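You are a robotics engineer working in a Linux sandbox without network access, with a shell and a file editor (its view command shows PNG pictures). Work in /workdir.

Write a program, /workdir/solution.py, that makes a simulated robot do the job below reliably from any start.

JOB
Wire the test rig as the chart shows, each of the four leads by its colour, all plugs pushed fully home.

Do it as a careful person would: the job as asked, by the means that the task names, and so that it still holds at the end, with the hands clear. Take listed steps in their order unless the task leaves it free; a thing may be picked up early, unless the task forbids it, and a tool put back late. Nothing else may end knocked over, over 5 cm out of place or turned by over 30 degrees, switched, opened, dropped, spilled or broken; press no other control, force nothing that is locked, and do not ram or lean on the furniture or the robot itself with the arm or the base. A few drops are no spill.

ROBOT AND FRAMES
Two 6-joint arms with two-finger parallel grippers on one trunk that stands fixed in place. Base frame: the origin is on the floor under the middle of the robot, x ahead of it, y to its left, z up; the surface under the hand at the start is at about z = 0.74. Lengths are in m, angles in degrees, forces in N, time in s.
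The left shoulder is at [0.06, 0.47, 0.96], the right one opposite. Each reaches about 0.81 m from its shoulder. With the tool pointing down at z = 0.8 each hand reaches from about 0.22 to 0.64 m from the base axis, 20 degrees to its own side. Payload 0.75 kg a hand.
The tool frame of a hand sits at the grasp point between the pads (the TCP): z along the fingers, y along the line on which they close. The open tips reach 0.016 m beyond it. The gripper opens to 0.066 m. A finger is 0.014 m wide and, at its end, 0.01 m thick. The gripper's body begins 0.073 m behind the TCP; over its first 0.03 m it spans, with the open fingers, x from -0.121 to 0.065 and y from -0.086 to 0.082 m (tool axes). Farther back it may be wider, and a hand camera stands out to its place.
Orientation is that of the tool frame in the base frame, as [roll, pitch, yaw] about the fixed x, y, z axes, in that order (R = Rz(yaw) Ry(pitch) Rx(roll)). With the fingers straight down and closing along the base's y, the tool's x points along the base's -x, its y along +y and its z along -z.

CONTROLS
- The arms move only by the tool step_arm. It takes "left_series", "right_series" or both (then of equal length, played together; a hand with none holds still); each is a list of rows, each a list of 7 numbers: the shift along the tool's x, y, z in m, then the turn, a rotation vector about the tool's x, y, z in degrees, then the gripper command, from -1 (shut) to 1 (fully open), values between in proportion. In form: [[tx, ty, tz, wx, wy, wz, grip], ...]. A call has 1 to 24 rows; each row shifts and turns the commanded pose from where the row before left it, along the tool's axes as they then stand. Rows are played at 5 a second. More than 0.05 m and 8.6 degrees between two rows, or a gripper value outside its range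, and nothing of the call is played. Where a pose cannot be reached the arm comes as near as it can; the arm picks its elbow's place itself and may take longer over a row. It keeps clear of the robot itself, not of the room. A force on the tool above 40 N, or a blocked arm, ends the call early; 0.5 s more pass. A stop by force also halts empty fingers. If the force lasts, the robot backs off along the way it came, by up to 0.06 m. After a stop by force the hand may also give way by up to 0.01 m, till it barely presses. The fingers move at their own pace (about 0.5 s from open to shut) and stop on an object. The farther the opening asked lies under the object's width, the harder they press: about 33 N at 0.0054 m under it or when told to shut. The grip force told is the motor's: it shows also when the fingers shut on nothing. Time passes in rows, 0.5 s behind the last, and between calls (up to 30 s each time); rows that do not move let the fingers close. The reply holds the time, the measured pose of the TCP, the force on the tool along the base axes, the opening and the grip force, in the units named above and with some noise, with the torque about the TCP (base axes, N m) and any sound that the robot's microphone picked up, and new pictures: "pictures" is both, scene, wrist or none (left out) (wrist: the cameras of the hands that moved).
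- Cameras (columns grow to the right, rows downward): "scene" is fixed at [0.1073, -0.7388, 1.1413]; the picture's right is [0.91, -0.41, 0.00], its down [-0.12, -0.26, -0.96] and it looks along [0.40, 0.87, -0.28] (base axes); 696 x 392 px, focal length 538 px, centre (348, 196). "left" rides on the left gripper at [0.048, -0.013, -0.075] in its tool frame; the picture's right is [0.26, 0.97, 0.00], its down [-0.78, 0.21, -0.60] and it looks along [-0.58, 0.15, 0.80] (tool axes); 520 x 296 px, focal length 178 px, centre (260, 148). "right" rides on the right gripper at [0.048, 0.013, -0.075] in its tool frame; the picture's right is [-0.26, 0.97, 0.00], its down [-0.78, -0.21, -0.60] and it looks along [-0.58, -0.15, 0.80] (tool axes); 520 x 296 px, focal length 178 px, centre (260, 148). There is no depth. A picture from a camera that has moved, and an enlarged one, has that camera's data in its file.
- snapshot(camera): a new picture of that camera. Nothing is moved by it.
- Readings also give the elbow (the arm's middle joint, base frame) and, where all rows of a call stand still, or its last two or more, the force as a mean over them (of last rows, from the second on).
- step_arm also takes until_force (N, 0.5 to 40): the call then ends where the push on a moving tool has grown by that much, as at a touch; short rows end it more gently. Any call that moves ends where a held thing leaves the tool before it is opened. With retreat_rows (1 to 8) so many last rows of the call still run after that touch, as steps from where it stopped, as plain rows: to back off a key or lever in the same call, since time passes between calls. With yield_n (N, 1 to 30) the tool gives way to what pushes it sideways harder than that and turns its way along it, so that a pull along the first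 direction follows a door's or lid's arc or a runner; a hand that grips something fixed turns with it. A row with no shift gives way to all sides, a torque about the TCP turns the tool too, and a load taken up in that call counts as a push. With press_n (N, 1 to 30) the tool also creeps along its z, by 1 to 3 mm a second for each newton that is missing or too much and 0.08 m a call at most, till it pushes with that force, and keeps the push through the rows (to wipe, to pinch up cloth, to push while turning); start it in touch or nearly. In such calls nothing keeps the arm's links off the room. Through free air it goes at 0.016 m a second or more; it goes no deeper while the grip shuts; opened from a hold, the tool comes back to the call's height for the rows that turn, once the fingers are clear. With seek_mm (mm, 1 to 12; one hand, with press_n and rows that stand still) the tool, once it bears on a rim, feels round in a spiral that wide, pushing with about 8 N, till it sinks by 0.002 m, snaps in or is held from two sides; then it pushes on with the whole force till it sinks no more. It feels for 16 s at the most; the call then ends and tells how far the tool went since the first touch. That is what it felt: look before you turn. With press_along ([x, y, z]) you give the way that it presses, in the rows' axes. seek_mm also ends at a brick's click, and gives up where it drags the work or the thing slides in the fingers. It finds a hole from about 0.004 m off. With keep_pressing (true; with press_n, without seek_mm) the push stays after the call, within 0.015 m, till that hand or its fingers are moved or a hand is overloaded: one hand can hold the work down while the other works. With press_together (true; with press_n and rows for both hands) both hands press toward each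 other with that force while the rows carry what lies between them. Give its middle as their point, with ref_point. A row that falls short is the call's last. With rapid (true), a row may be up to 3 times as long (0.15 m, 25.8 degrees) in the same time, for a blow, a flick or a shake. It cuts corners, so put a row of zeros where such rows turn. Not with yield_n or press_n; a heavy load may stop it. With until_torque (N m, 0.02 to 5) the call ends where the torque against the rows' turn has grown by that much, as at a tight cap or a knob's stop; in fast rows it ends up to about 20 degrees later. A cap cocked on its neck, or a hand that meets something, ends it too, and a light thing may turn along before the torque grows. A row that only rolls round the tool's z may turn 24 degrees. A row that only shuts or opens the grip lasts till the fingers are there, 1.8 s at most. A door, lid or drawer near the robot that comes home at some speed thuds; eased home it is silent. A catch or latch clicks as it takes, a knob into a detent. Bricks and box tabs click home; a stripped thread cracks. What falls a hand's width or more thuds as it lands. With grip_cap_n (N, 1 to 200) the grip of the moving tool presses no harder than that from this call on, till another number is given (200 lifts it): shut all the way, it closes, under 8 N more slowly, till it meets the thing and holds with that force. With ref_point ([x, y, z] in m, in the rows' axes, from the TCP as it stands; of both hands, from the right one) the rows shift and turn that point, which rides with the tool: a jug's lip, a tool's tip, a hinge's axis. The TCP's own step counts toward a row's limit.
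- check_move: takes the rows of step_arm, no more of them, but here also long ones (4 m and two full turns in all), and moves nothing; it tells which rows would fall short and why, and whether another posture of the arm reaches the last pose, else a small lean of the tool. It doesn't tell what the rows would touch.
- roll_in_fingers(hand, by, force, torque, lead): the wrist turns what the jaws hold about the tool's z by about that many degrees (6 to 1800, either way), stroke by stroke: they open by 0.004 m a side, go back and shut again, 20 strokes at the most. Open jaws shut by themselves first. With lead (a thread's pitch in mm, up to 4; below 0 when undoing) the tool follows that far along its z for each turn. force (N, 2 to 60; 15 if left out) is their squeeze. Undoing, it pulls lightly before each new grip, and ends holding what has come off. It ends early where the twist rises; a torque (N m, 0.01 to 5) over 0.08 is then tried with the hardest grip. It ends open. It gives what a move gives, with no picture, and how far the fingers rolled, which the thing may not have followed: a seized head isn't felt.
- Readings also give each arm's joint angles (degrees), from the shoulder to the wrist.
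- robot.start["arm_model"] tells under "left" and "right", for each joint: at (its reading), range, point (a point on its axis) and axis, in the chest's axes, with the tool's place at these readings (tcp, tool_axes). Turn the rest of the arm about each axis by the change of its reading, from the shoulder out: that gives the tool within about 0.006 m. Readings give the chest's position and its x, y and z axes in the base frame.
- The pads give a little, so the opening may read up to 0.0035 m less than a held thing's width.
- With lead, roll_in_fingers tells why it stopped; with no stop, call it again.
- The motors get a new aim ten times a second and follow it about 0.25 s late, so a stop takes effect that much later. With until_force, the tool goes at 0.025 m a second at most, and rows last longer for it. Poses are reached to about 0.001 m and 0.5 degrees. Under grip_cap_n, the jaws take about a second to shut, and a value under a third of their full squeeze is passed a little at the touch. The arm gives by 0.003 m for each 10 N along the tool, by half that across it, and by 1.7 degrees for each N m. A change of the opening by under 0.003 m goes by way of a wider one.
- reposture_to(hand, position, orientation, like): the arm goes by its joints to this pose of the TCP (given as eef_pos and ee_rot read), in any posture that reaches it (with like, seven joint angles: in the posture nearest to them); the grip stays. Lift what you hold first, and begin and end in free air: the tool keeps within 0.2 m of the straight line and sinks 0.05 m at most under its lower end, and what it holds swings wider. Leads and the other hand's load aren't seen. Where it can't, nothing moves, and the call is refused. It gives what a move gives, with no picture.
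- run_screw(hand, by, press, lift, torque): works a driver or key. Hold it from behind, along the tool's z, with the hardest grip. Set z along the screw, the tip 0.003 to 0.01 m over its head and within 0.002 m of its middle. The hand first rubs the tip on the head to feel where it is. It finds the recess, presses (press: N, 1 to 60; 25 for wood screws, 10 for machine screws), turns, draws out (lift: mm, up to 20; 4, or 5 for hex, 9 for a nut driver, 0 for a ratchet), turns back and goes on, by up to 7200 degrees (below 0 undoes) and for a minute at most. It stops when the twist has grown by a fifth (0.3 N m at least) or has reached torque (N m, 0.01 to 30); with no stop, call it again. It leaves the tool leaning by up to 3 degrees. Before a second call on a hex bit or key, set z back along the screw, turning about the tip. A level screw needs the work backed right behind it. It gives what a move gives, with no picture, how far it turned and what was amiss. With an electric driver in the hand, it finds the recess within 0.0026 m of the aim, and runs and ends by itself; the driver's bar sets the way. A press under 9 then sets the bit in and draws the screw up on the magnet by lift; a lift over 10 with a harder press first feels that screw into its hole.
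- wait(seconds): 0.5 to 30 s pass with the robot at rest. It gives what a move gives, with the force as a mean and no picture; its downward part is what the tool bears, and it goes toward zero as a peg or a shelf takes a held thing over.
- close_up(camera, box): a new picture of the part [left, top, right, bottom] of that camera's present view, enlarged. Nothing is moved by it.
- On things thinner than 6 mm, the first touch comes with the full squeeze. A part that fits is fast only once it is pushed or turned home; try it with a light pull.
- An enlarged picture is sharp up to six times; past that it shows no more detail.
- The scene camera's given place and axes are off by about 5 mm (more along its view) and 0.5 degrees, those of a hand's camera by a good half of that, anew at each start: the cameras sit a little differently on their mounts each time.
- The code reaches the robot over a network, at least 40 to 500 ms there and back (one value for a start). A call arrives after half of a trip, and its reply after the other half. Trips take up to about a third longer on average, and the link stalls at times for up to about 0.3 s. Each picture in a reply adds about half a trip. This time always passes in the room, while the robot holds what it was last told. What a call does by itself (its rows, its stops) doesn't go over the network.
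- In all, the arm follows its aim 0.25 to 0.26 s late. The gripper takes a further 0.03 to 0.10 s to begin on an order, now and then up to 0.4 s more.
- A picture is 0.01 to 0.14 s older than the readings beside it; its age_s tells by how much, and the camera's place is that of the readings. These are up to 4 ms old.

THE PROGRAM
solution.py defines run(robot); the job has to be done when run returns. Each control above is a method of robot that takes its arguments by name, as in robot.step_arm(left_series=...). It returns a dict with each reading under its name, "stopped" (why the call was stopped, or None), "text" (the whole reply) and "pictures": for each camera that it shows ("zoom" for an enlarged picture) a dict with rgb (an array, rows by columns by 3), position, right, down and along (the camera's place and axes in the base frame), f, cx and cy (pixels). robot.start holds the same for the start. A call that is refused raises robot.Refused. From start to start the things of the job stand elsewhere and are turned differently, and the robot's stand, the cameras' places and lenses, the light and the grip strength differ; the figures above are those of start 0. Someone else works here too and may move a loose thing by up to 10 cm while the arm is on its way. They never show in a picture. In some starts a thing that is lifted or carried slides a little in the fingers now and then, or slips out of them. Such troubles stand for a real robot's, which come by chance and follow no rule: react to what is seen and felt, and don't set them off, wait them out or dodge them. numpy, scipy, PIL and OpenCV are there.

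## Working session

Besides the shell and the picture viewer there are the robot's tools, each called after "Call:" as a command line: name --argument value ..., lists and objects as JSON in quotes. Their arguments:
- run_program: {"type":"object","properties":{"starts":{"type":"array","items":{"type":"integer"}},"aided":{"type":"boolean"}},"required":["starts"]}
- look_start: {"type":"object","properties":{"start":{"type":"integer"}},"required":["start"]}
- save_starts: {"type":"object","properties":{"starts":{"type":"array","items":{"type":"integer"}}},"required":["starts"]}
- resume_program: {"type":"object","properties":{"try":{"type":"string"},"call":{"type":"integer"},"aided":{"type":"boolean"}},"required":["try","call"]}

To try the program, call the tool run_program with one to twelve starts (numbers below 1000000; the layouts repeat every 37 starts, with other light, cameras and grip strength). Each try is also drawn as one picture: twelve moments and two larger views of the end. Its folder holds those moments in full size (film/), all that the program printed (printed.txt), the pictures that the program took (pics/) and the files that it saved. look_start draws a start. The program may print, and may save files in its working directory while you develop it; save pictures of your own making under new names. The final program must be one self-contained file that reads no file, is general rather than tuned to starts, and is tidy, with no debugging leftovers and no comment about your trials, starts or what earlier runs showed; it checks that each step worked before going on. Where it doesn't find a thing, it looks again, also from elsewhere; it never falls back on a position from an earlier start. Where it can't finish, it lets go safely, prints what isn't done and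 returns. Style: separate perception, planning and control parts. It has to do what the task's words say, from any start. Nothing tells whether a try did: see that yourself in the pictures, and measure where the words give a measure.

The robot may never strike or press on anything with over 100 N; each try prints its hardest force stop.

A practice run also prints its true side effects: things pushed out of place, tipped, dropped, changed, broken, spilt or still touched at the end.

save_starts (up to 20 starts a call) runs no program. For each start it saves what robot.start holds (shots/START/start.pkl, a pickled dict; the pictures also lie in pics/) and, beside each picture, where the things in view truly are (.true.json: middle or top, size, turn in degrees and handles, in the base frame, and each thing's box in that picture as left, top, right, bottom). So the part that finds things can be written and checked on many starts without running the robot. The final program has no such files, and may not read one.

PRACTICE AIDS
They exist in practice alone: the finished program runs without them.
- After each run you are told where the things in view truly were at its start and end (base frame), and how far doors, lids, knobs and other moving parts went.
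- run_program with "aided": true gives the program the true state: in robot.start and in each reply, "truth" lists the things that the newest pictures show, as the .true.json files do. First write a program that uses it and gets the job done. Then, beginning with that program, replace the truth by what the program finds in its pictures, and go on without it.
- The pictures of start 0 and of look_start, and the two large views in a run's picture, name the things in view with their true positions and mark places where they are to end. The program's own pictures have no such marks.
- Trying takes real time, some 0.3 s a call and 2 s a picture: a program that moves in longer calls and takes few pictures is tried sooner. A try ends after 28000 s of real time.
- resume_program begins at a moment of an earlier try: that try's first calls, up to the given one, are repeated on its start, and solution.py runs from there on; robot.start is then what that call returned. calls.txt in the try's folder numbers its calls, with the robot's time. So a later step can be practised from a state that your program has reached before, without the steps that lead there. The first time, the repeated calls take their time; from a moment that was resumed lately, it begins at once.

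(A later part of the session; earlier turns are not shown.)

```bash
cd /workdir/dev/src; cat c_fit.py d_silhouette.py e_plugs.py
```

```text
# ======================================================================================
# Perception: pictures, and fitting a model's edges to them
# ======================================================================================

class Picture:
    """A colour-balanced picture. Points are given in the camera's frame."""

    def __init__(self, data, gains=1.0):
        self.rgb = (np.asarray(data["rgb"], np.float32) * gains).astype(np.float32)
        self.focal, self.centre = data["f"], np.array([data["cx"], data["cy"]])
        self.given_pose = square_frame(data["position"], np.array([data["right"], data["down"], data["along"]]).T)
        self.size = np.array(self.rgb.shape[1::-1])
        self.hidden = np.zeros(self.rgb.shape[:2], np.float32)

    def project(self, points):
        return points[..., :2] / np.maximum(points[..., 2:], 1e-3) * self.focal + self.centre

    def outline(self, points):
        return cv2.convexHull(np.round(self.project(points).clip(-9999, 9999) - 0.5).astype(np.int32))

    def hide(self, solids, margin):
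        """Set aside what lies behind these convex solids."""
        self.hidden[:] = 0
        for corners in solids:
            outline = self.outline(corners)
            cv2.fillConvexPoly(self.hidden, outline, 1)
            cv2.polylines(self.hidden, [outline], True, 1, max(1, int(2 * margin * self.focal)))

    def shows(self, pixels):
        return sample(self.hidden, pixels, 1) < 0.01


def sample(image, pixels, outside=0):
    """Bilinear values of an image at pixel places of any shape."""
    places = np.asarray(pixels, np.float32).reshape(-1, 2) - 0.5
    count = len(places)
    places = np.concatenate([places, np.zeros((1024 - count % 1024, 2), np.float32)]).reshape(-1, 1024, 2)
    values = cv2.remap(image, places, None, cv2.INTER_LINEAR, borderValue=(outside,) * 4)
    return values.reshape(-1, *image.shape[2:])[:count].reshape(pixels.shape[:-1] + image.shape[2:])


def mark_pixels(picture, pose, marks):
    """Pixel, unit normal and half width in the picture of each mark of a model at `pose`."""
    pixels = picture.project(carry(pose, marks.point))
    along = unit(picture.project(carry(pose, marks.point + 1e-5 * marks.along)) - pixels)
    normal = along[:, ::-1] * (1, -1)
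    scale = ((picture.project(carry(pose, marks.point + 1e-5 * marks.side)) - pixels) * normal).sum(1) / 1e-5
    return pixels, normal * np.where(scale < 0, -1, 1)[:, None], np.abs(scale) * marks.width / 2


def find_marks(picture, pose, marks, reach):
    """Search across each mark for its edge. Returns the marks in view, their pixels, normals and weights."""
    pixels, normal, half = mark_pixels(picture, pose, marks)
    seen = picture.shows(pixels + 2 * normal) & picture.shows(pixels - 2 * normal)
    narrow_search = reach <= np.maximum(2.5, 2.2 * MM * picture.focal / carry(pose, marks.point)[:, 2])
    seen &= (marks.width == 0) | (half > 0.15) & narrow_search
    marks, pixels, normal, half = pick(marks, seen), pixels[seen], normal[seen], np.maximum(half[seen], 1)
    step = max(0.5, reach / 16)
    offsets = np.arange(-reach - step, reach + 1.5 * step, step)
    smooth = cv2.GaussianBlur(picture.rgb, (0, 0), 0.6)
    along = normal[:, None, ::-1] * (1, -1)

    def colour(shift):
        places = pixels[:, None] + (offsets + shift)[..., None] * normal[:, None]
        return sum(sample(smooth, places + k * along, np.nan) for k in (-1, 0, 1)) / 3

    def rise(shift):
        change = colour(shift + 1) - colour(shift - 1)
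        return np.where(marks.tint.any(1)[:, None], (change * marks.tint[:, None]).sum(-1), np.abs(change).mean(-1))

    up, down = rise(-half[:, None]), -rise(half[:, None])
    response = np.where(marks.width[:, None] > 0, up + down - 0.6 * np.abs(up - down), rise(0))
    response = np.nan_to_num(response) * picture.shows(pixels[:, None] + offsets[:, None] * normal[:, None])
    inner = response[:, 1:-1]
    peaks = np.where((inner >= response[:, :-2]) & (inner > response[:, 2:]), inner.clip(0), 0)
    best = (np.sqrt(peaks) * (1 - 0.5 * (offsets[1:-1] / reach) ** 2)).argmax(1)
    rows = np.arange(len(best))
    before, top, after = (response[rows, best + k] for k in range(3))
    offset = offsets[best + 1] + step * np.clip(0.5 * (before - after) / (before - 2 * top + after - 1e-6), -1, 1)
    return marks, pixels + offset[:, None] * normal, normal, np.clip((peaks[rows, best] - 4) / 12, 0, 1)


Fit = namedtuple("Fit", "pose share count covariance")


def fit_pose(pictures, model, pivot, guess, doubt, reaches, start=None):
    """Pose of a model in the camera's frame, from pictures that were taken in one place.

    The model may differ from `guess` by shifts and turns in the frame `pivot`; `doubt` is
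    their spread or covariance. `model(picture, pose)` gives its marks, `reaches` the search
    widths as angles.
    """
    base = inverse(pivot) @ guess
    change = np.eye(4) if start is None else inverse(pivot) @ start @ inverse(base)
    prior = np.linalg.inv(doubt if doubt.ndim == 2 else np.diag(doubt ** 2))
    for reach in reaches:
        found = []
        for picture in pictures:
            pose, pixels = pivot @ change @ base, max(2.0, reach * picture.focal)
            found.append((picture, pixels, *find_marks(picture, pose, model(picture, pose), pixels)))
        for _ in range(4):
            matrix, vector = prior.copy(), -prior @ gap(change, np.eye(4))
            matched = count = 0
            for picture, pixels, marks, target, normal, weight in found:
                local = carry(change @ base, marks.point)
                points = carry(pivot, local)
                miss = ((target - picture.project(points)) * normal).sum(1)
                slope = np.c_[normal, -(normal * points[:, :2]).sum(1) / points[:, 2]]
                slope = slope * picture.focal / points[:, 2:] @ pivot[:3, :3]
                rows = np.c_[slope, np.cross(local - change[:3, 3], slope)]
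                noise = 0.8 + picture.focal / 500
                trust = weight / (1 + (miss / (0.3 * pixels)) ** 2) ** 2 / max(noise, 0.5 * pixels) ** 2
                matrix += rows.T * trust @ rows
                vector += rows.T * trust @ miss
                matched += ((np.abs(miss) < 0.8 * noise) & (weight > 0.2)).sum()
                count += len(miss)
            change = moved(change, np.linalg.solve(matrix, vector))
    pose = pivot @ change @ base
    return Fit(square_frame(pose[:3, 3], pose[:3, :3]), matched / max(count, 1), matched, np.linalg.inv(matrix))


def edge_scores(picture, poses, marks, blur):
    """How well the step edges among the marks agree with the picture, for each of many poses."""
    marks = pick(marks, marks.width == 0)
    smooth = cv2.GaussianBlur(picture.rgb, (0, 0), blur)
    normal = mark_pixels(picture, poses[len(poses) // 2], marks)[1] * 1.5 * blur
    scores = []
    for chunk in np.array_split(poses, 1 + len(poses) // 400):
        pixels = picture.project(marks.point @ chunk[:, :3, :3].transpose(0, 2, 1) + chunk[:, None, :3, 3])
        inner, outer = ((sample(smooth, pixels + sign * normal, np.nan) * marks.tint).sum(-1) for sign in (-1, 1))
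        contrast = np.nan_to_num((outer - inner) / (np.abs(outer) + np.abs(inner) + 30)).clip(-0.35, 0.35)
        scores.append((contrast * picture.shows(pixels)).mean(1) / 0.35)
    return np.concatenate(scores)


def find_rig(picture):
    """The rig's pose in the base frame from the scene camera, or None."""
    camera = inverse(picture.given_pose)
    places = grid(np.arange(0.36, 0.68, 0.005), np.arange(-0.2, 0.42, 0.008), np.arange(-8, 9, 4) * DEG)
    poses = np.array([camera @ flat(x, y, BENCH_Z, yaw) for x, y, yaw in places])
    guess = poses[edge_scores(picture, poses, pick(RIG_MARKS, slice(0, None, 3)), 2.0).argmax()]
    fit = fit_pose([picture], lambda *_: RIG_MARKS, guess, guess, spread((15, 15, 6), (0.5, 0.5, 4)),
                   (0.012, 0.008, 0.005, 0.003))
    rig = picture.given_pose @ fit.pose
    return flat(rig[0, 3], rig[1, 3], BENCH_Z, heading(rig)) if fit.share > 0.3 else None
def silhouette_marks(picture, pose, corners, tint, covers=(), pitch=0.7):
    """Marks along the outline of a convex solid, where none of the solids in `covers` lies."""
    def hull(solid):
        pixels = picture.project(carry(pose, solid)).astype(np.float32)
        order = cv2.convexHull(pixels, returnPoints=False)[:, 0]
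        return solid[order], pixels[order]

    eye, ring, sides = inverse(pose)[:3, 3], hull(corners)[0], []
    for start, end in zip(ring, np.roll(ring, -1, 0)):
        side = unit(np.cross(unit(end - start), start - eye))
        side *= np.sign(side @ (start - corners.mean(0)))
        if np.linalg.norm(end - start) > MM:
            sides.append(edge(start / MM, end / MM, side, tint, pitch=pitch))
    marks = joined(sides)
    for solid in covers:
        marks = pick(marks, ~inside(hull(solid)[1], picture.project(carry(pose, marks.point + 0.3 * MM * marks.side))))
    return marks


def inside(polygon, points):
    """Which points lie in a convex polygon."""
    sides, offsets = np.roll(polygon, -1, 0) - polygon, points[:, None] - polygon
    cross = sides[:, 0] * offsets[..., 1] - sides[:, 1] * offsets[..., 0]
    return (cross >= 0).all(1) | (cross <= 0).all(1)


def fit_mount(picture, mount, opening):
    """The camera's place on the gripper, from the outline of the fingertips."""
    solids = finger_solids(opening)

    def model(picture, pose):
        marks = joined([silhouette_marks(picture, pose, solid, BRIGHT, pitch=1.0) for solid in solids[:2]])
        return pick(marks, marks.point[:, 2] > -15 * MM)

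    guess = inverse(mount)
    poses = np.array([guess @ frame(shift) for shift in grid(*[np.arange(-9, 9.1, 1.5) * MM] * 3)])
    start = poses[edge_scores(picture, poses, model(picture, guess), 0.008 * picture.focal).argmax()]
    return fit_pose([picture], model, guess, guess, spread(5, 0.2), (0.025, 0.015, 0.008, 0.004), start)


def plug_model(kind, tint, with_pin=False):
    """The outline of a plug's body and sleeve, and of a banana plug's pin if that is asked for."""
    body, nose, sleeve = PLUG_SOLIDS[kind]

    def model(picture, pose):
        tail = silhouette_marks(picture, pose, sleeve, tint, [body])
        covers = [sleeve, nose] if tint == TINTS["white"] and not with_pin else [sleeve]
        parts = [silhouette_marks(picture, pose, body, tint, covers), pick(tail, np.abs(tail.along[:, 0]) > 0.9)]
        if with_pin and kind == "banana":
            parts.append(silhouette_marks(picture, pose, nose, METAL, [body], pitch=0.4))
        return joined(parts)

    return model


def middle_of(kind):
    return frame((-SHAPES[kind].length / 2 * MM, 0, 0))


def fit_held(picture, guess, kind, colour, search):
    """A plug between the fingers, near the pose `guess` in the camera's frame; it may have slid far if `search`."""
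    middle, start = middle_of(kind), None
    if search:
        steps = grid(np.arange(-10, 10.1, 1) * MM, [0], np.arange(-5, 5.1, 0.5) * MM, [0], np.arange(-30, 31, 3) * DEG, [0])
        poses = np.array([guess @ middle @ nudge(step) @ inverse(middle) for step in steps])
        start = poses[edge_scores(picture, poses, plug_model(kind, TINTS[colour], True)(picture, guess), 2.0).argmax()]
    model = plug_model(kind, ANY if colour == "black" else TINTS[colour], True)
    return fit_pose([picture], model, guess @ middle, guess, spread((4, 0.5, 2.5), (1, 8, 1)),
                    (0.025, 0.015, 0.01, 0.005), start)


def fit_seated(picture, camera, name):
    """How far the plug in a socket stands out from home; None if the socket holds no plug of its lead."""
    kind, home = SOCKETS[name].kind, inverse(camera) @ socket_pose(name)
    outline = plug_model(kind, TINTS[COLOUR_OF[name]])

    def against_mat(picture, pose):
        marks = outline(picture, pose)
        rays = carry(camera @ pose, marks.point) - camera[:3, 3]
        return pick(marks, camera[0, 3] - rays[:, 0] / rays[:, 2] * camera[2, 3] < -1.5 * MM)

    model = against_mat if COLOUR_OF[name] == "black" else outline
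    if len(model(picture, home).point) < 10:
        return None
    poses = np.array([home @ flat(-out * MM, 0, 0, yaw * DEG)
                      for out, yaw in grid(np.arange(0, SHAPES[kind].nose, 0.5), np.arange(-8, 9, 2))])
    guess = poses[edge_scores(picture, poses, model(picture, home), 1.5).argmax()]
    fit = fit_pose([picture], model, guess, guess, spread((3, 0.7, 0.3), (1, 1, 2)), (0.012, 0.008, 0.004))
    return -(camera @ fit.pose)[0, 3] if fit.share > 0.6 else None
# ======================================================================================
# Perception: loose plugs on the mat
# ======================================================================================

# `room` is the free width of mat to the left and right of the place where a plug is gripped.
Plug = namedtuple("Plug", "colour kind pose score room", defaults=(1.0, (0.02, 0.02)))


def ramp(values, low, high):
    return np.clip((values - low) / (high - low), 0, 1)


def bench_places(picture, camera, height):
    """Where each pixel's ray meets the level plane at this height, and how far away that is."""
    columns, rows = np.meshgrid(*(np.arange(n) + 0.5 for n in picture.size))
    rays = np.dstack([(np.dstack([columns, rows]) - picture.centre) / picture.focal, np.ones_like(rows)])
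    rays = rays @ camera[:3, :3].T
    depth = (camera[2, 3] - height) / np.maximum(-rays[..., 2], 1e-3)
    return camera[:3, 3] + rays * depth[..., None], depth


def mat_colour(picture, camera):
    """The mat's colour where it shows in front of the devices, or None."""
    places = bench_places(picture, camera, 0)[0]
    x, y = places[..., 0], places[..., 1]
    chosen = (picture.hidden == 0) & (x > -0.25) & (x < -0.01) & (y > -0.33) & (y < 0.28)
    return np.median(picture.rgb[chosen], 0) if chosen.mean() > 0.05 else None


def colour_maps(picture):
    """How much of each lead's colour, and of the mat's, each pixel shows; NaN where the bench is hidden."""
    rgb = cv2.GaussianBlur(picture.rgb, (0, 0), 0.7) / MAT.astype(np.float32)
    green = rgb[..., 1]
    plain = (np.abs(rgb / (green[..., None] + 0.02) - 1).max(-1) < 0.1) & (green > 0.4) & (picture.hidden == 0)
    sums = cv2.resize(np.dstack([rgb, np.ones_like(green)]) * plain[..., None], None, fx=0.125, fy=0.125,
                      interpolation=cv2.INTER_AREA)
    sums = cv2.resize(cv2.GaussianBlur(sums, (0, 0), picture.focal / 150), green.shape[::-1]) + 0.01
    red, green, blue = np.moveaxis(rgb / (sums[..., :3] / sums[..., 3:]), -1, 0)
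    warm, grey = red - green, np.minimum(red, blue) - green
    yellow = (green - blue) / np.maximum(warm, 0.1)
    maps = {"red": ramp(warm, 0.2, 0.7) * ramp(yellow, 0.3, 0.15) * ramp(green, 1.1, 0.9),
            "orange": ramp(warm, 0.15, 0.55) * ramp(yellow, 0.15, 0.3),
            "white": ramp(grey, 0.03, 0.11) * ramp(green, 0.7, 0.95),
            "black": ramp(green - 3 * np.clip(grey, 0, 0.04), 0.62, 0.38) * ramp(warm, 0.35, 0.2),
            "mat": plain}
    return {colour: np.where(picture.hidden > 0, np.nan, values).astype(np.float32) for colour, values in maps.items()}


def plug_pattern(kind):
    """Points in and beside a plug, and their weights: above zero where its colour belongs."""
    length, width, _, _, nose, _, _ = SHAPES[kind]
    along, half = np.linspace(-length + 2, -2.5, 6), width / 2
    groups = [(grid(along, [1.3 - half, half - 1.3]), 0.3), (grid(-length - np.arange(3, 18, 3), [0]), 0.15),
              (grid(along, [-half - 1.7, half + 1.7]), -0.3), (grid(-length - np.array([2.5, 6]), [-5, 5]), -0.1),
              (grid([2], [1 - half, half - 1]), -0.07), (grid([nose - 1, nose + 4], [0]), -0.08)]
    return (np.concatenate([points for points, _ in groups]) * MM,
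            np.concatenate([np.full(len(points), weight / len(points)) for points, weight in groups]))


def plug_scores(picture, values, kind, poses):
    """How well a plug at each of these poses in the camera's frame explains a colour map, from -1 to 1."""
    points, weights = plug_pattern(kind)
    rise = np.where(weights < 0, 0.35 * SHAPES[kind].height * MM, 0)
    seen = [sample(values, picture.project(np.c_[points, sign * rise] @ poses[:, :3, :3].transpose(0, 2, 1)
                                           + poses[:, None, :3, 3]), np.nan) for sign in (-1, 1)]
    return np.nan_to_num(2 * np.fmin(*seen) - 1) @ weights


def thick_spots(picture, values, camera):
    """Places on the bench where a colour lies thicker than a cable, the thickest first."""
    xs, ys = np.arange(-0.4, 0.07, 0.0015), np.arange(-0.5, 0.45, 0.0015)
    places = grid(xs, ys, [4 * MM])
    local = carry(inverse(camera), places)
    steep = np.linalg.norm(local, axis=1) < 2.6 * camera[2, 3]
    top = (np.nan_to_num(sample(values, picture.project(local))) * steep).reshape(len(xs), len(ys))
    thick = cv2.GaussianBlur(top, (0, 0), 2.0)
    thick = np.where(thick > 0.6, thick - cv2.GaussianBlur(top, (0, 0), 9.0), 0)
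    spots = []
    while len(spots) < 12 and thick.max() > 0.25:
        row, column = np.unravel_index(thick.argmax(), thick.shape)
        spots.append(np.array([xs[row], ys[column]]))
        cv2.circle(thick, (int(column), int(row)), 12, 0, -1)
    return spots


def fit_loose(picture, values, camera, colour, kind, spot):
    """The best plug of this kind round a spot."""
    shape, to_camera, middle = SHAPES[kind], inverse(camera), middle_of(kind)
    poses = np.array([to_camera @ flat(*spot, shape.height / 2 * MM, yaw) for yaw in np.arange(0, 360, 10) * DEG])
    shifts = np.array([frame(shift) for shift in grid(np.arange(-12, 13, 2) * MM, np.arange(-4.5, 5, 1.5) * MM, [0])])
    poses = (poses[:, None] @ shifts @ inverse(middle)).reshape(-1, 4, 4)
    scores = plug_scores(picture, values, kind, poses)
    pose, share = poses[scores.argmax()], 0
    if scores.max() > 0.4:
        reach, model = MM / pose[2, 3], plug_model(kind, TINTS[colour])
        poses = np.array([pose @ frame(shift) for shift in grid(np.arange(-9, 4.1, 0.75) * MM, [-MM, 0, MM], [0])])
        pose = poses[edge_scores(picture, poses, model(picture, pose), max(1, 0.6 * reach * picture.focal)).argmax()]
        pose, share, _, _ = fit_pose([picture], model, pose @ middle, pose, spread((2, 2, 0.5), (2, 1, 5)),
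                                     (2.5 * reach, 1.5 * reach, reach))
    return Plug(colour, kind, camera @ pose, 0.7 * plug_scores(picture, values, kind, pose[None])[0] + 0.3 * share)


def on_mat(picture, maps, camera, plug):
    angles = np.arange(0, 360, 10) * DEG
    ring = np.c_[32 * np.cos(angles) - 12, 20 * np.sin(angles), 0 * angles] * MM
    seen = sample(maps["mat"], picture.project(carry(inverse(camera) @ plug.pose, ring)), np.nan)
    return np.nansum(seen) > 0.55 * np.isfinite(seen).sum()


def room_beside(picture, maps, camera, plug):
    """How far the mat is free of leads on either side of the place where a plug is gripped."""
    pose, half = inverse(camera) @ plug.pose, SHAPES[plug.kind].width / 2 * MM
    along, widths = np.arange(-23, -7, 1.5) * MM, np.arange(0, 0.021, 0.001)
    body = picture.outline(carry(pose, PLUG_SOLIDS[plug.kind][0] * (1, 1.3, 1.3)))[:, 0]
    room = []
    for side in (1, -1):
        pixels = picture.project(carry(pose, grid(along, side * (half + widths), [0])))
        own = inside(body, pixels)
        taken = np.max([np.nan_to_num(sample(maps[colour], pixels)) * ~(own & (colour in (plug.colour, "black")))
                        for colour in CHART], 0)
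        blocked = (taken > 0.7).reshape(len(along), -1).sum(0) >= 2
        room.append(widths[blocked.argmax()] if blocked.any() else widths[-1])
    return tuple(room)


def find_plugs(picture, camera, colours, near=None):
    """The loose plugs of these colours, with their poses in the rig's frame: those on the mat, or `near` a plug."""
    def plausible(plug):
        if near:
            return plug.score > 0.55 and np.linalg.norm(spine(plug) - spine(near), axis=1).max() < 0.02
        return plug.score > 0.9 or plug.score > 0.62 and on_mat(picture, maps, camera, plug)

    plugs, maps = [], colour_maps(picture)
    for colour in colours:
        kinds = {SOCKETS[name].kind for name in CHART[colour]}
        found = [fit_loose(picture, maps[colour], camera, colour, kind, spot)
                 for spot in thick_spots(picture, maps[colour], camera) for kind in sorted(kinds)]
        kept = []
        for plug in sorted(found, key=lambda plug: -plug.score):
            if plausible(plug) and all(apart(plug, other) > 0.008 for other in kept):
                kept.append(plug._replace(room=room_beside(picture, maps, camera, plug)))
        plugs += kept[:2]
    return plugs


def in_view(picture, camera, plug):
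    points = np.c_[plug_pattern(plug.kind)[0], np.zeros(len(plug_pattern(plug.kind)[1]))]
    return picture.shows(picture.project(carry(inverse(camera) @ plug.pose, points))).mean() > 0.9


def spine(plug, tail=0.0):
    """Points along a plug's axis from back to front, with so much of its cable taken as straight."""
    return carry(plug.pose, grid(np.linspace(-SHAPES[plug.kind].length * MM - tail, 0, 12), [0], [0]))


def apart(plug, other, tail=0.0):
    """The least distance from a plug's axis to that of another and its tail."""
    return np.linalg.norm(spine(plug)[:, None] - spine(other, tail), axis=-1).min()


def alike(plug, other):
    return plug[:2] == other[:2] and np.linalg.norm(spine(plug) - spine(other), axis=1).max() < 0.012
```

```bash
cd /workdir/dev/src; cat k_kinematics.py l_plan.py m_arm.py
```

```text
# ======================================================================================
# Planning: what an arm can reach, and where it truly is
# ======================================================================================

MOVING_JOINTS = [0, 1, 3, 4, 5, 6]
FINGERS_DOWN = np.diag([-1.0, 1.0, -1.0])


def tool_axes(yaw, lean):
    """Fingers down, leaning forward by `lean` along the heading `yaw`."""
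    return turn((0, 0, yaw)) @ turn((0, -lean, 0)) @ FINGERS_DOWN


def angle_about(axis, start, end):
    start, end = start - axis * (start @ axis), end - axis * (end @ axis)
    return np.arctan2(axis @ np.cross(start, end), start @ end)


class Kinematics:
    def __init__(self, start, side):
        model, chest = start["arm_model"][side], np.array([0, 0, start["chest position"][2]])
        self.rest, self.limits = (np.array(model[key])[MOVING_JOINTS] * DEG for key in ("at", "range"))
        self.points = np.array(model["point"])[MOVING_JOINTS] + chest
        self.axes = unit(np.array(model["axis"])[MOVING_JOINTS])
        self.tool = square_frame(model["tcp"] + chest, np.array(model["tool_axes"]).T)

    def chain(self, joints):
        """The tool's pose and Jacobian at these joint angles."""
        pose, axes, points = np.eye(4), [], []
        for axis, point, angle in zip(self.axes, self.points, joints - self.rest):
            axes.append(pose[:3, :3] @ axis)
            points.append(carry(pose, point))
            rotation = turn(axis * angle)
            pose = pose @ frame(point - rotation @ point, rotation)
        pose = pose @ self.tool
        return pose, np.c_[np.cross(axes, pose[:3, 3] - points), axes].T

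    def joints(self, pose):
        """Joint angles for a tool pose, elbow up and wrist unflipped; None beyond the arm's length."""
        shoulder, elbow, wrist = self.points[[1, 2, 4]]
        axes, change = self.axes, np.zeros(6)
        reach = carry(pose @ inverse(self.tool), wrist) - shoulder
        upper, fore = elbow - shoulder, wrist - elbow
        bend = (reach @ reach - upper @ upper - fore @ fore) / (2 * np.linalg.norm(upper) * np.linalg.norm(fore))
        if abs(bend) > 1:
            return None
        change[0] = angle_about(axes[0], wrist - shoulder, reach)
        change[2] = np.arccos(bend) - angle_about(axes[2], upper, fore)
        swing, fold = turn(axes[0] * change[0]), turn(axes[2] * change[2])
        change[1] = angle_about(axes[1], upper + fold @ fore, swing.T @ reach)
        left = (swing @ turn(axes[1] * change[1]) @ fold).T @ pose[:3, :3] @ self.tool[:3, :3].T
        pointing = self.tool[:3, 2]
        change[3] = angle_about(axes[3], pointing, left @ pointing)
        change[4] = np.arccos(np.clip(left @ pointing @ unit(fore), -1, 1)) - np.arccos(pointing @ unit(fore))
        left = (turn(axes[3] * change[3]) @ turn(axes[4] * change[4])).T @ left
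        change[5] = angle_about(axes[5], axes[4], left @ axes[4])
        return wrap(self.rest + change)

    def margin(self, pose):
        """How far a pose is from joint limits, a straight elbow and a straight or flipped wrist, as an angle."""
        joints = self.joints(pose)
        if joints is None:
            return -1.0
        return min((joints - self.limits[:, 0]).min(), (self.limits[:, 1] - joints).min(),
                   joints[2] - 12 * DEG, joints[4] - 12 * DEG, 115 * DEG - abs(joints[3]))


class Calibration:
    """Kalman estimate of where the tool truly is in the rig's frame, given its reading.

    States: six joint offsets, the error of the rig's place and heading, and a six-vector
    for what is left, which fades as the tool travels.
    """
    LEFTOVER = spread(1.5, 0.7) ** 2

    def __init__(self, kinematics):
        self.kinematics, self.rig = kinematics, frame((0, 0, BENCH_Z))
        self.state, self.last = np.zeros(16), None
        self.covariance = np.diag(np.r_[np.array([0.8, 1, 1, 2.2, 2.2, 2.2]) * DEG, 10 * MM, 10 * MM, 3 * MM,
                                        0.7 * DEG, np.sqrt(self.LEFTOVER)] ** 2)

    def memory(self, reading):
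        if self.last is None:
            return 0.0
        return 0.9 * np.exp(-np.linalg.norm(gap(reading, self.last) / spread(200, 40)))

    def effect(self, reading):
        joints = self.kinematics.joints(reading)
        jacobian = self.kinematics.chain(self.kinematics.rest if joints is None else joints)[1]
        about_rig = np.r_[np.cross((0, 0, 1), reading[:3, 3] - self.rig[:3, 3]), 0, 0, 1]
        return np.c_[jacobian, np.eye(6)[:, :3], about_rig, np.eye(6)]

    def forecast(self, reading):
        kept = np.r_[np.ones(10), np.full(6, self.memory(reading))]
        fresh = np.diag(np.r_[np.zeros(10), self.LEFTOVER] * (1 - kept ** 2))
        return self.state * kept, self.covariance * np.outer(kept, kept) + fresh

    def true_pose(self, reading):
        return inverse(self.rig) @ moved(reading, self.effect(reading) @ self.forecast(reading)[0])

    def uncertainty(self, reading):
        effect = self.effect(reading)
        return effect @ self.forecast(reading)[1] @ effect.T

    def reading_for(self, pose, rounds=3):
        reading = self.rig @ pose
        for _ in range(rounds):
            reading = moved(reading, gap(self.rig @ pose, self.rig @ self.true_pose(reading)))
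        return reading

    def update(self, reading, pose, remaining):
        """Take in a pose that was fitted with `uncertainty` as its prior; `remaining` is the fit's covariance."""
        effect, before = self.effect(reading), self.uncertainty(reading)
        state, covariance = self.forecast(reading)
        gain = covariance @ effect.T @ np.linalg.inv(before)
        self.state = state + gain @ (gap(self.rig @ pose, reading) - effect @ state)
        self.covariance, self.last = covariance - gain @ (before - remaining) @ gain.T, reading
# ======================================================================================
# Planning: grasps, and the order of the plugs
# ======================================================================================

GRIP_BACK = 0.019
STANDOFF = 0.018
CARRY_X, CARRY_Z = -0.055, 0.084
TRAVEL_Z = 0.105
ROBOT_DECK = np.array([(-0.3, -0.6, 0), (0.19, 0.6, 0.835)])
GRIPPER_BODY = grid(np.linspace(-0.121, 0.065, 10), np.linspace(-0.086, 0.086, 9), [-0.103, -0.073])

# `grip` is the tool's pose in the plug's frame.
Grasp = namedtuple("Grasp", "ease hand grip")


def tip_of(kind):
    return frame((SHAPES[kind].nose * MM, 0, 0))


def laid(x, y, yaw, kind):
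    return flat(x, y, SHAPES[kind].height / 2 * MM, yaw)


def levelled(pose):
    return flat(*pose[:3, 3], heading(pose))


def raised(pose, height):
    return moved(pose, (0, 0, height))


def grip_on(kind, lean, back=GRIP_BACK):
    """The tool in a plug's frame, with the fingertips level with the plug's underside."""
    height = 7 * abs(np.sin(lean)) + 16 * np.cos(lean) - SHAPES[kind].height / 2
    return frame((-back, 0, height * MM), tool_axes(0, lean))


def hover_over(plug, grip):
    return levelled(plug.pose) @ moved(grip, (-0.012, 0, 0.07))


def before_socket(name, distance):
    """A plug's pose with its tip this far in front of a socket."""
    return socket_pose(name) @ frame((-distance, 0, 0)) @ inverse(tip_of(SOCKETS[name].kind))


def view_pose(arm, x, y, height):
    """A tool pose within reach from which the hand's camera sees what lies round a place."""
    level = turn((0, -20 * DEG, 0)) @ tool_axes((-14 if arm.side == "left" else 14) * DEG, 0)
    poses = [frame((x - height / 2 - back, y, height), level) for back in np.arange(0, 0.1, 0.01)]
    return next((pose for pose in poses if arm.margin(pose) > 3 * DEG), poses[-1])


def in_box(points, corners, margin):
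    return ((points > corners.min(0) - margin) & (points < corners.max(0) + margin)).all(1).any()


def hand_is_clear(arm, pose, opening, solids, margin):
    """Whether a hand at this pose keeps off these solids, the bench and the robot's own deck."""
    shares = np.linspace(0, 1, 7)[:, None, None, None]
    fingers = carry(pose, np.concatenate([(shares * corners[:, None] + (1 - shares) * corners).reshape(-1, 3)
                                          for corners in finger_solids(opening, [FINGER[0], FINGERTIP])]))
    body = carry(pose, GRIPPER_BODY)
    return not (any(in_box(fingers, solid, margin) or in_box(body, solid, 0.008) for solid in solids)
                or body[:, 2].min() < 0.015 or in_box(carry(arm.calibration.rig, body), ROBOT_DECK, 0.005))


def plan_grasp(hands, plug, goals, solids, leans=range(5, 46, 5), backs=(GRIP_BACK, GRIP_BACK + 0.004)):
    """The best way to take a plug from where it lies through the poses `goals`, or None."""
    start, width, options = levelled(plug.pose), SHAPES[plug.kind].width * MM, []
    for hand in hands:
        for lean, back in grid(np.array(leans) * DEG, backs):
            grip = grip_on(plug.kind, lean, back)
            poses = [hover_over(plug, grip)] + [raised(start @ grip, height) for height in (0.045, 0.03, 0.015, 0)]
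            poses += [goal @ grip for goal in goals]
            margin = min(hand.arm.margin(pose) for pose in poses)
            if margin > 0:
                ease = min(margin, 12 * DEG) - 0.15 * abs(lean - 25 * DEG) - 1.5 * DEG * hand.parked
                options.append((Grasp(ease - 30 * (back - GRIP_BACK), hand, grip), poses))
    for grasp, poses in sorted(options, key=lambda option: -option[0].ease):
        openings = [width + 0.02] + [width + 0.008] * 4 + [width] * len(goals)
        if all(hand_is_clear(grasp.hand.arm, *state, solids, 0.003) for state in zip(poses, openings)):
            return grasp
    return None


def plan_connection(hands, plug, name, plugged):
    goals = [socket_pose(name), raised(before_socket(name, STANDOFF + 0.01), 0.02)]
    return plan_grasp(hands, plug, goals, obstacles(plugged))


def overhang(plug, name, far_y=None):
    """How much the lead from a socket would hang in the way of the fingers at a loose plug, from 0 to 1.

    The lead comes straight out, sinks to the mat and bends toward `far_y`.
    """
    x, y, _ = carry(plug.pose, (-GRIP_BACK, 0, 0))
    near_y = socket_pose(name)[1, 3]
    bent_y = near_y if far_y is None else near_y + (far_y - near_y) * ramp(x, -0.05, -0.25)
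    aside = max(y - max(near_y, bent_y), min(near_y, bent_y) - y)
    return (0.3 + 0.7 * ramp(x, -0.17, -0.11)) * ramp(aside, 0.038, 0.022)


def resting_places(plug, name, others):
    """The plug lying at places from which it can go to its socket, the least crowded first."""
    def crowding(place):
        return (sum(overhang(place, other) for other in SOCKETS if other != name)
                + sum(ramp(apart(place, other, 0.1), 0.035, 0.02) + ramp(apart(other, place, 0.1), 0.035, 0.02)
                      for other in others)
                + 4 * abs(place.pose - socket_pose(name))[1, 3] + 2 * abs(place.pose - plug.pose)[1, 3]
                + abs(heading(place.pose)) + 2 * abs(place.pose[0, 3] + 0.06))

    ys = socket_pose(name)[1, 3] + np.arange(-0.08, 0.081, 0.01)
    return sorted((plug._replace(pose=laid(x, y, yaw, plug.kind))
                   for x, y, yaw in grid([-0.04, -0.07, -0.11], ys, np.array([0, -20, 20]) * DEG)), key=crowding)


def plan_relay(takers, hands, plug, name, others, plugged):
    """A grasp for one of `takers`, and a place from which one of `hands` can take the plug to its socket; or None."""
    for place in resting_places(plug, name, others)[:60]:
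        onward = plan_connection(hands, place, name, plugged)
        if onward and onward.ease > 0:
            grasp = plan_grasp(takers, plug, [place.pose, raised(place.pose, 0.04)], obstacles(plugged),
                               range(-15, 46, 10), (GRIP_BACK, GRIP_BACK + 0.004, GRIP_BACK + 0.009))
            if grasp:
                return grasp, place.pose
    return None


def pairings(seen, wanted):
    """Each loose plug with the sockets that it may go to; twin plugs keep their order from left to right."""
    pairs = []
    for plug in seen:
        names = [name for name in wanted if (COLOUR_OF[name], SOCKETS[name].kind) == plug[:2]]
        twins = [other for other in seen if other is not plug and other[:2] == plug[:2]]
        if twins and len(names) == 2:
            names = [names[int(plug.pose[1, 3] < twins[0].pose[1, 3])]]
        pairs += [(plug, name) for name in names]
    return pairs


def choose_move(seen, wanted, plugged, failures, cleared):
    """The plug and socket to deal with next, and whether the plug is only to be laid out of the way.

    The plug with most room goes first, and no socket is filled while a plug lies under it.
    """
    def covered(plug, name):
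        return [(overhang(other, name, spine(plug, 0.1)[0, 1]), other, goal) for other, goal in pairs if other is not plug]

    def cost(pair):
        plug, name = pair
        return (6 * ramp(min(plug.room), 0.013, 0.004) + 8 * (1 - plug.score) + 3 * failures[name]
                + 8 * sum(cover[0] for cover in covered(plug, name))
                + 2 * sum(overhang(plug, other) for other in plugged)
                + 4 * abs(plug.pose - socket_pose(name))[1, 3] + 3 * socket_pose(name)[1, 3])

    pairs = pairings(seen, wanted)
    if not pairs:
        return None
    plug, name = min(pairs, key=cost)
    for _, other, goal in covered(plug, name):
        if overhang(other, name) > 0.6 and goal not in cleared:
            return other, goal, True
    return plug, name, False
# ======================================================================================
# Control: one arm
# ======================================================================================

FULL_OPENING = 0.066


class Trouble(Exception):
    """A step did not work."""


def between(start, end, step, angle):
    """Poses on the straight way from one pose to another, without the first."""
    way = gap(end, start)
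    count = int(max(np.linalg.norm(way[:3]) / step, np.linalg.norm(way[3:]) / angle)) + 1
    return [moved(start, way * (k + 1) / count) for k in range(count)]


def line_weights(way, along, aside, angle):
    """Weights of a six-vector, from tolerances along a line and across it (mm) and for turns (degrees)."""
    weights = np.diag(1 / spread(aside, angle))
    weights[:3, :3] += (1 / along - 1 / aside) / MM * np.outer(unit(way), unit(way))
    return weights


class Arm:
    """Moves one hand. Targets are true poses in the rig's frame.

    Friction holds a joint until its command runs ahead by the joint's slack; `lead` is how
    much of that slack is taken up, and to which side.
    """
    SAG = np.array([0, -0.35, 0.05, 0, 0, 0]) * DEG

    def __init__(self, robot, side):
        self.robot, self.side = robot, side
        self.kinematics = Kinematics(robot.start, side)
        self.calibration = Calibration(self.kinematics)
        self.take(robot.start)
        self.aim, self.grip, self.lead, self.sounds = self.reading, 1.0, np.zeros(6), ""

    def take(self, reply):
        self.reply = reply
        self.joints = np.array(reply[self.side + "_joint angles"])[MOVING_JOINTS] * DEG
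        self.reading, self.jacobian = self.kinematics.chain(self.joints)
        self.opening = reply[self.side + "_gripper_width"]

    @property
    def pose(self):
        return self.calibration.true_pose(self.reading)

    @property
    def slack(self):
        reach = np.linalg.norm((self.reading[:3, 3] - self.kinematics.points[1])[:2])
        return np.array([0.15, 0.35 + 1.4 * reach, 0.4, 0.2, 0.22, 0.25]) * DEG

    @property
    def force(self):
        return self.reply[self.side + "_contact_force"] @ self.calibration.rig[:3, :3]

    def margin(self, pose):
        return self.kinematics.margin(self.calibration.reading_for(pose, 1))

    def call(self, control, **arguments):
        try:
            return getattr(self.robot, control)(**arguments)
        except self.robot.Refused as refusal:
            raise Trouble(f"the robot refused: {refusal}") from refusal

    def play(self, aims, may_stop=False, **options):
        """Send the commanded pose through `aims`."""
        for first in range(0, len(aims), 24):
            rows, path, before = [], [self.aim] + aims[first:first + 24], self.joints
            for start, end in zip(path, path[1:]):
                step = gap(inverse(start) @ end, np.eye(4))
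                rows.append([*step[:3].tolist(), *(step[3:] / DEG).tolist(), self.grip])
            self.take(self.call("step_arm", **{self.side + "_series": rows, "pictures": "none", **options}))
            self.aim, self.sounds = path[-1], self.sounds + str(self.reply.get("heard", ""))
            if self.reply["stopped"]:
                self.aim, self.lead = self.reading, np.zeros(6)
                if may_stop:
                    return
                raise Trouble(f"the {self.side} arm was stopped: {self.reply['stopped']}")
            self.track_slack(path, self.joints - before)

    def track_slack(self, path, went):
        commands = [joints for joints in map(self.kinematics.joints, path) if joints is not None]
        steps = wrap(np.diff(commands, axis=0)) if len(commands) > 1 else np.zeros((1, 6))
        for step in steps:
            self.lead = np.clip(self.lead + step, -self.slack, self.slack)
        if len(steps) == 1:
            sliding = (went * steps[0] > 0) & (np.abs(went) > 0.15 * DEG) & (np.abs(went) > 0.5 * np.abs(steps[0]))
            self.lead = np.where(sliding, np.sign(went) * self.slack, self.lead)

    def travel(self, *targets, step=0.03):
        """Go in straight lines through these poses, with each joint's slack taken up ahead of it."""
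        poses, aims, before, lead = [self.reading], [self.aim], self.joints, self.lead
        for target in targets:
            poses += between(poses[-1], self.calibration.reading_for(target), step, 6 * DEG)
        for pose in poses[1:]:
            joints = self.kinematics.joints(pose)
            if joints is not None:
                lead, before = np.clip(lead + 6 * wrap(joints - before), -self.slack, self.slack), joints
                pose = moved(pose, self.kinematics.chain(joints)[1] @ (lead + self.SAG))
            aims += between(aims[-1], pose, 0.048, 8.4 * DEG)
        self.play(aims[1:])

    def miss(self, target, tip):
        """From the frame `tip` on the tool to where it is with the tool at `target`."""
        return gap(target @ tip, self.pose @ tip)

    def correct(self, miss, weights, tip):
        """One small move of the frame `tip` on the tool, which spares joints a reversal where it can."""
        jacobian = self.jacobian.copy()
        jacobian[:3] += np.cross(jacobian[3:].T, self.reading[:3, :3] @ tip[:3, 3]).T
        rows = weights @ np.kron(np.eye(2), self.calibration.rig[:3, :3].T) @ jacobian
        freedom = np.full(6, 4 * DEG)
        for _ in range(3):
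            step = np.linalg.solve(rows.T @ rows + np.diag(freedom ** -2), rows.T @ weights @ miss)
            take_up = np.sign(step) * self.slack - self.lead
            freedom = np.where(np.abs(step) < 0.2 * np.abs(take_up), 1e-5, freedom)
        step = step + np.where(freedom > 1e-5, take_up, 0)
        commanded = self.kinematics.joints(self.aim)
        if commanded is None:
            raise Trouble(f"the {self.side} arm does not reach")
        aim = moved(self.aim, gap(self.kinematics.chain(commanded + step)[0], self.kinematics.chain(commanded)[0]))
        self.play(between(self.aim, aim, 0.04, 8 * DEG))

    def press(self, newtons):
        """Push toward the devices with a set force, giving way to the sides."""
        along = self.aim[:3, :3].T @ self.calibration.rig[:3, 0]
        self.play([self.aim] * 9, True, press_n=newtons, press_along=along.tolist(), yield_n=3)

    def ease_off(self):
        """End a push: at a stop by touch the robot takes its command back to where the tool is."""
        self.play([moved(self.aim, k * MM * self.calibration.rig[:3, 0]) for k in (1, 2, 3)], True, until_force=0.5)

    def settle(self):
        """After a long free move, bring the reckoned command in line with the readings."""
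        self.aim = moved(self.aim, 0.6 * gap(moved(self.reading, self.jacobian @ (self.lead + self.SAG)), self.aim))

    def ask_opening(self, opening):
        self.grip = float(np.clip(2 * opening / FULL_OPENING - 1, -1, 1))

    def set_opening(self, opening):
        self.ask_opening(opening)
        self.play([self.aim])
```

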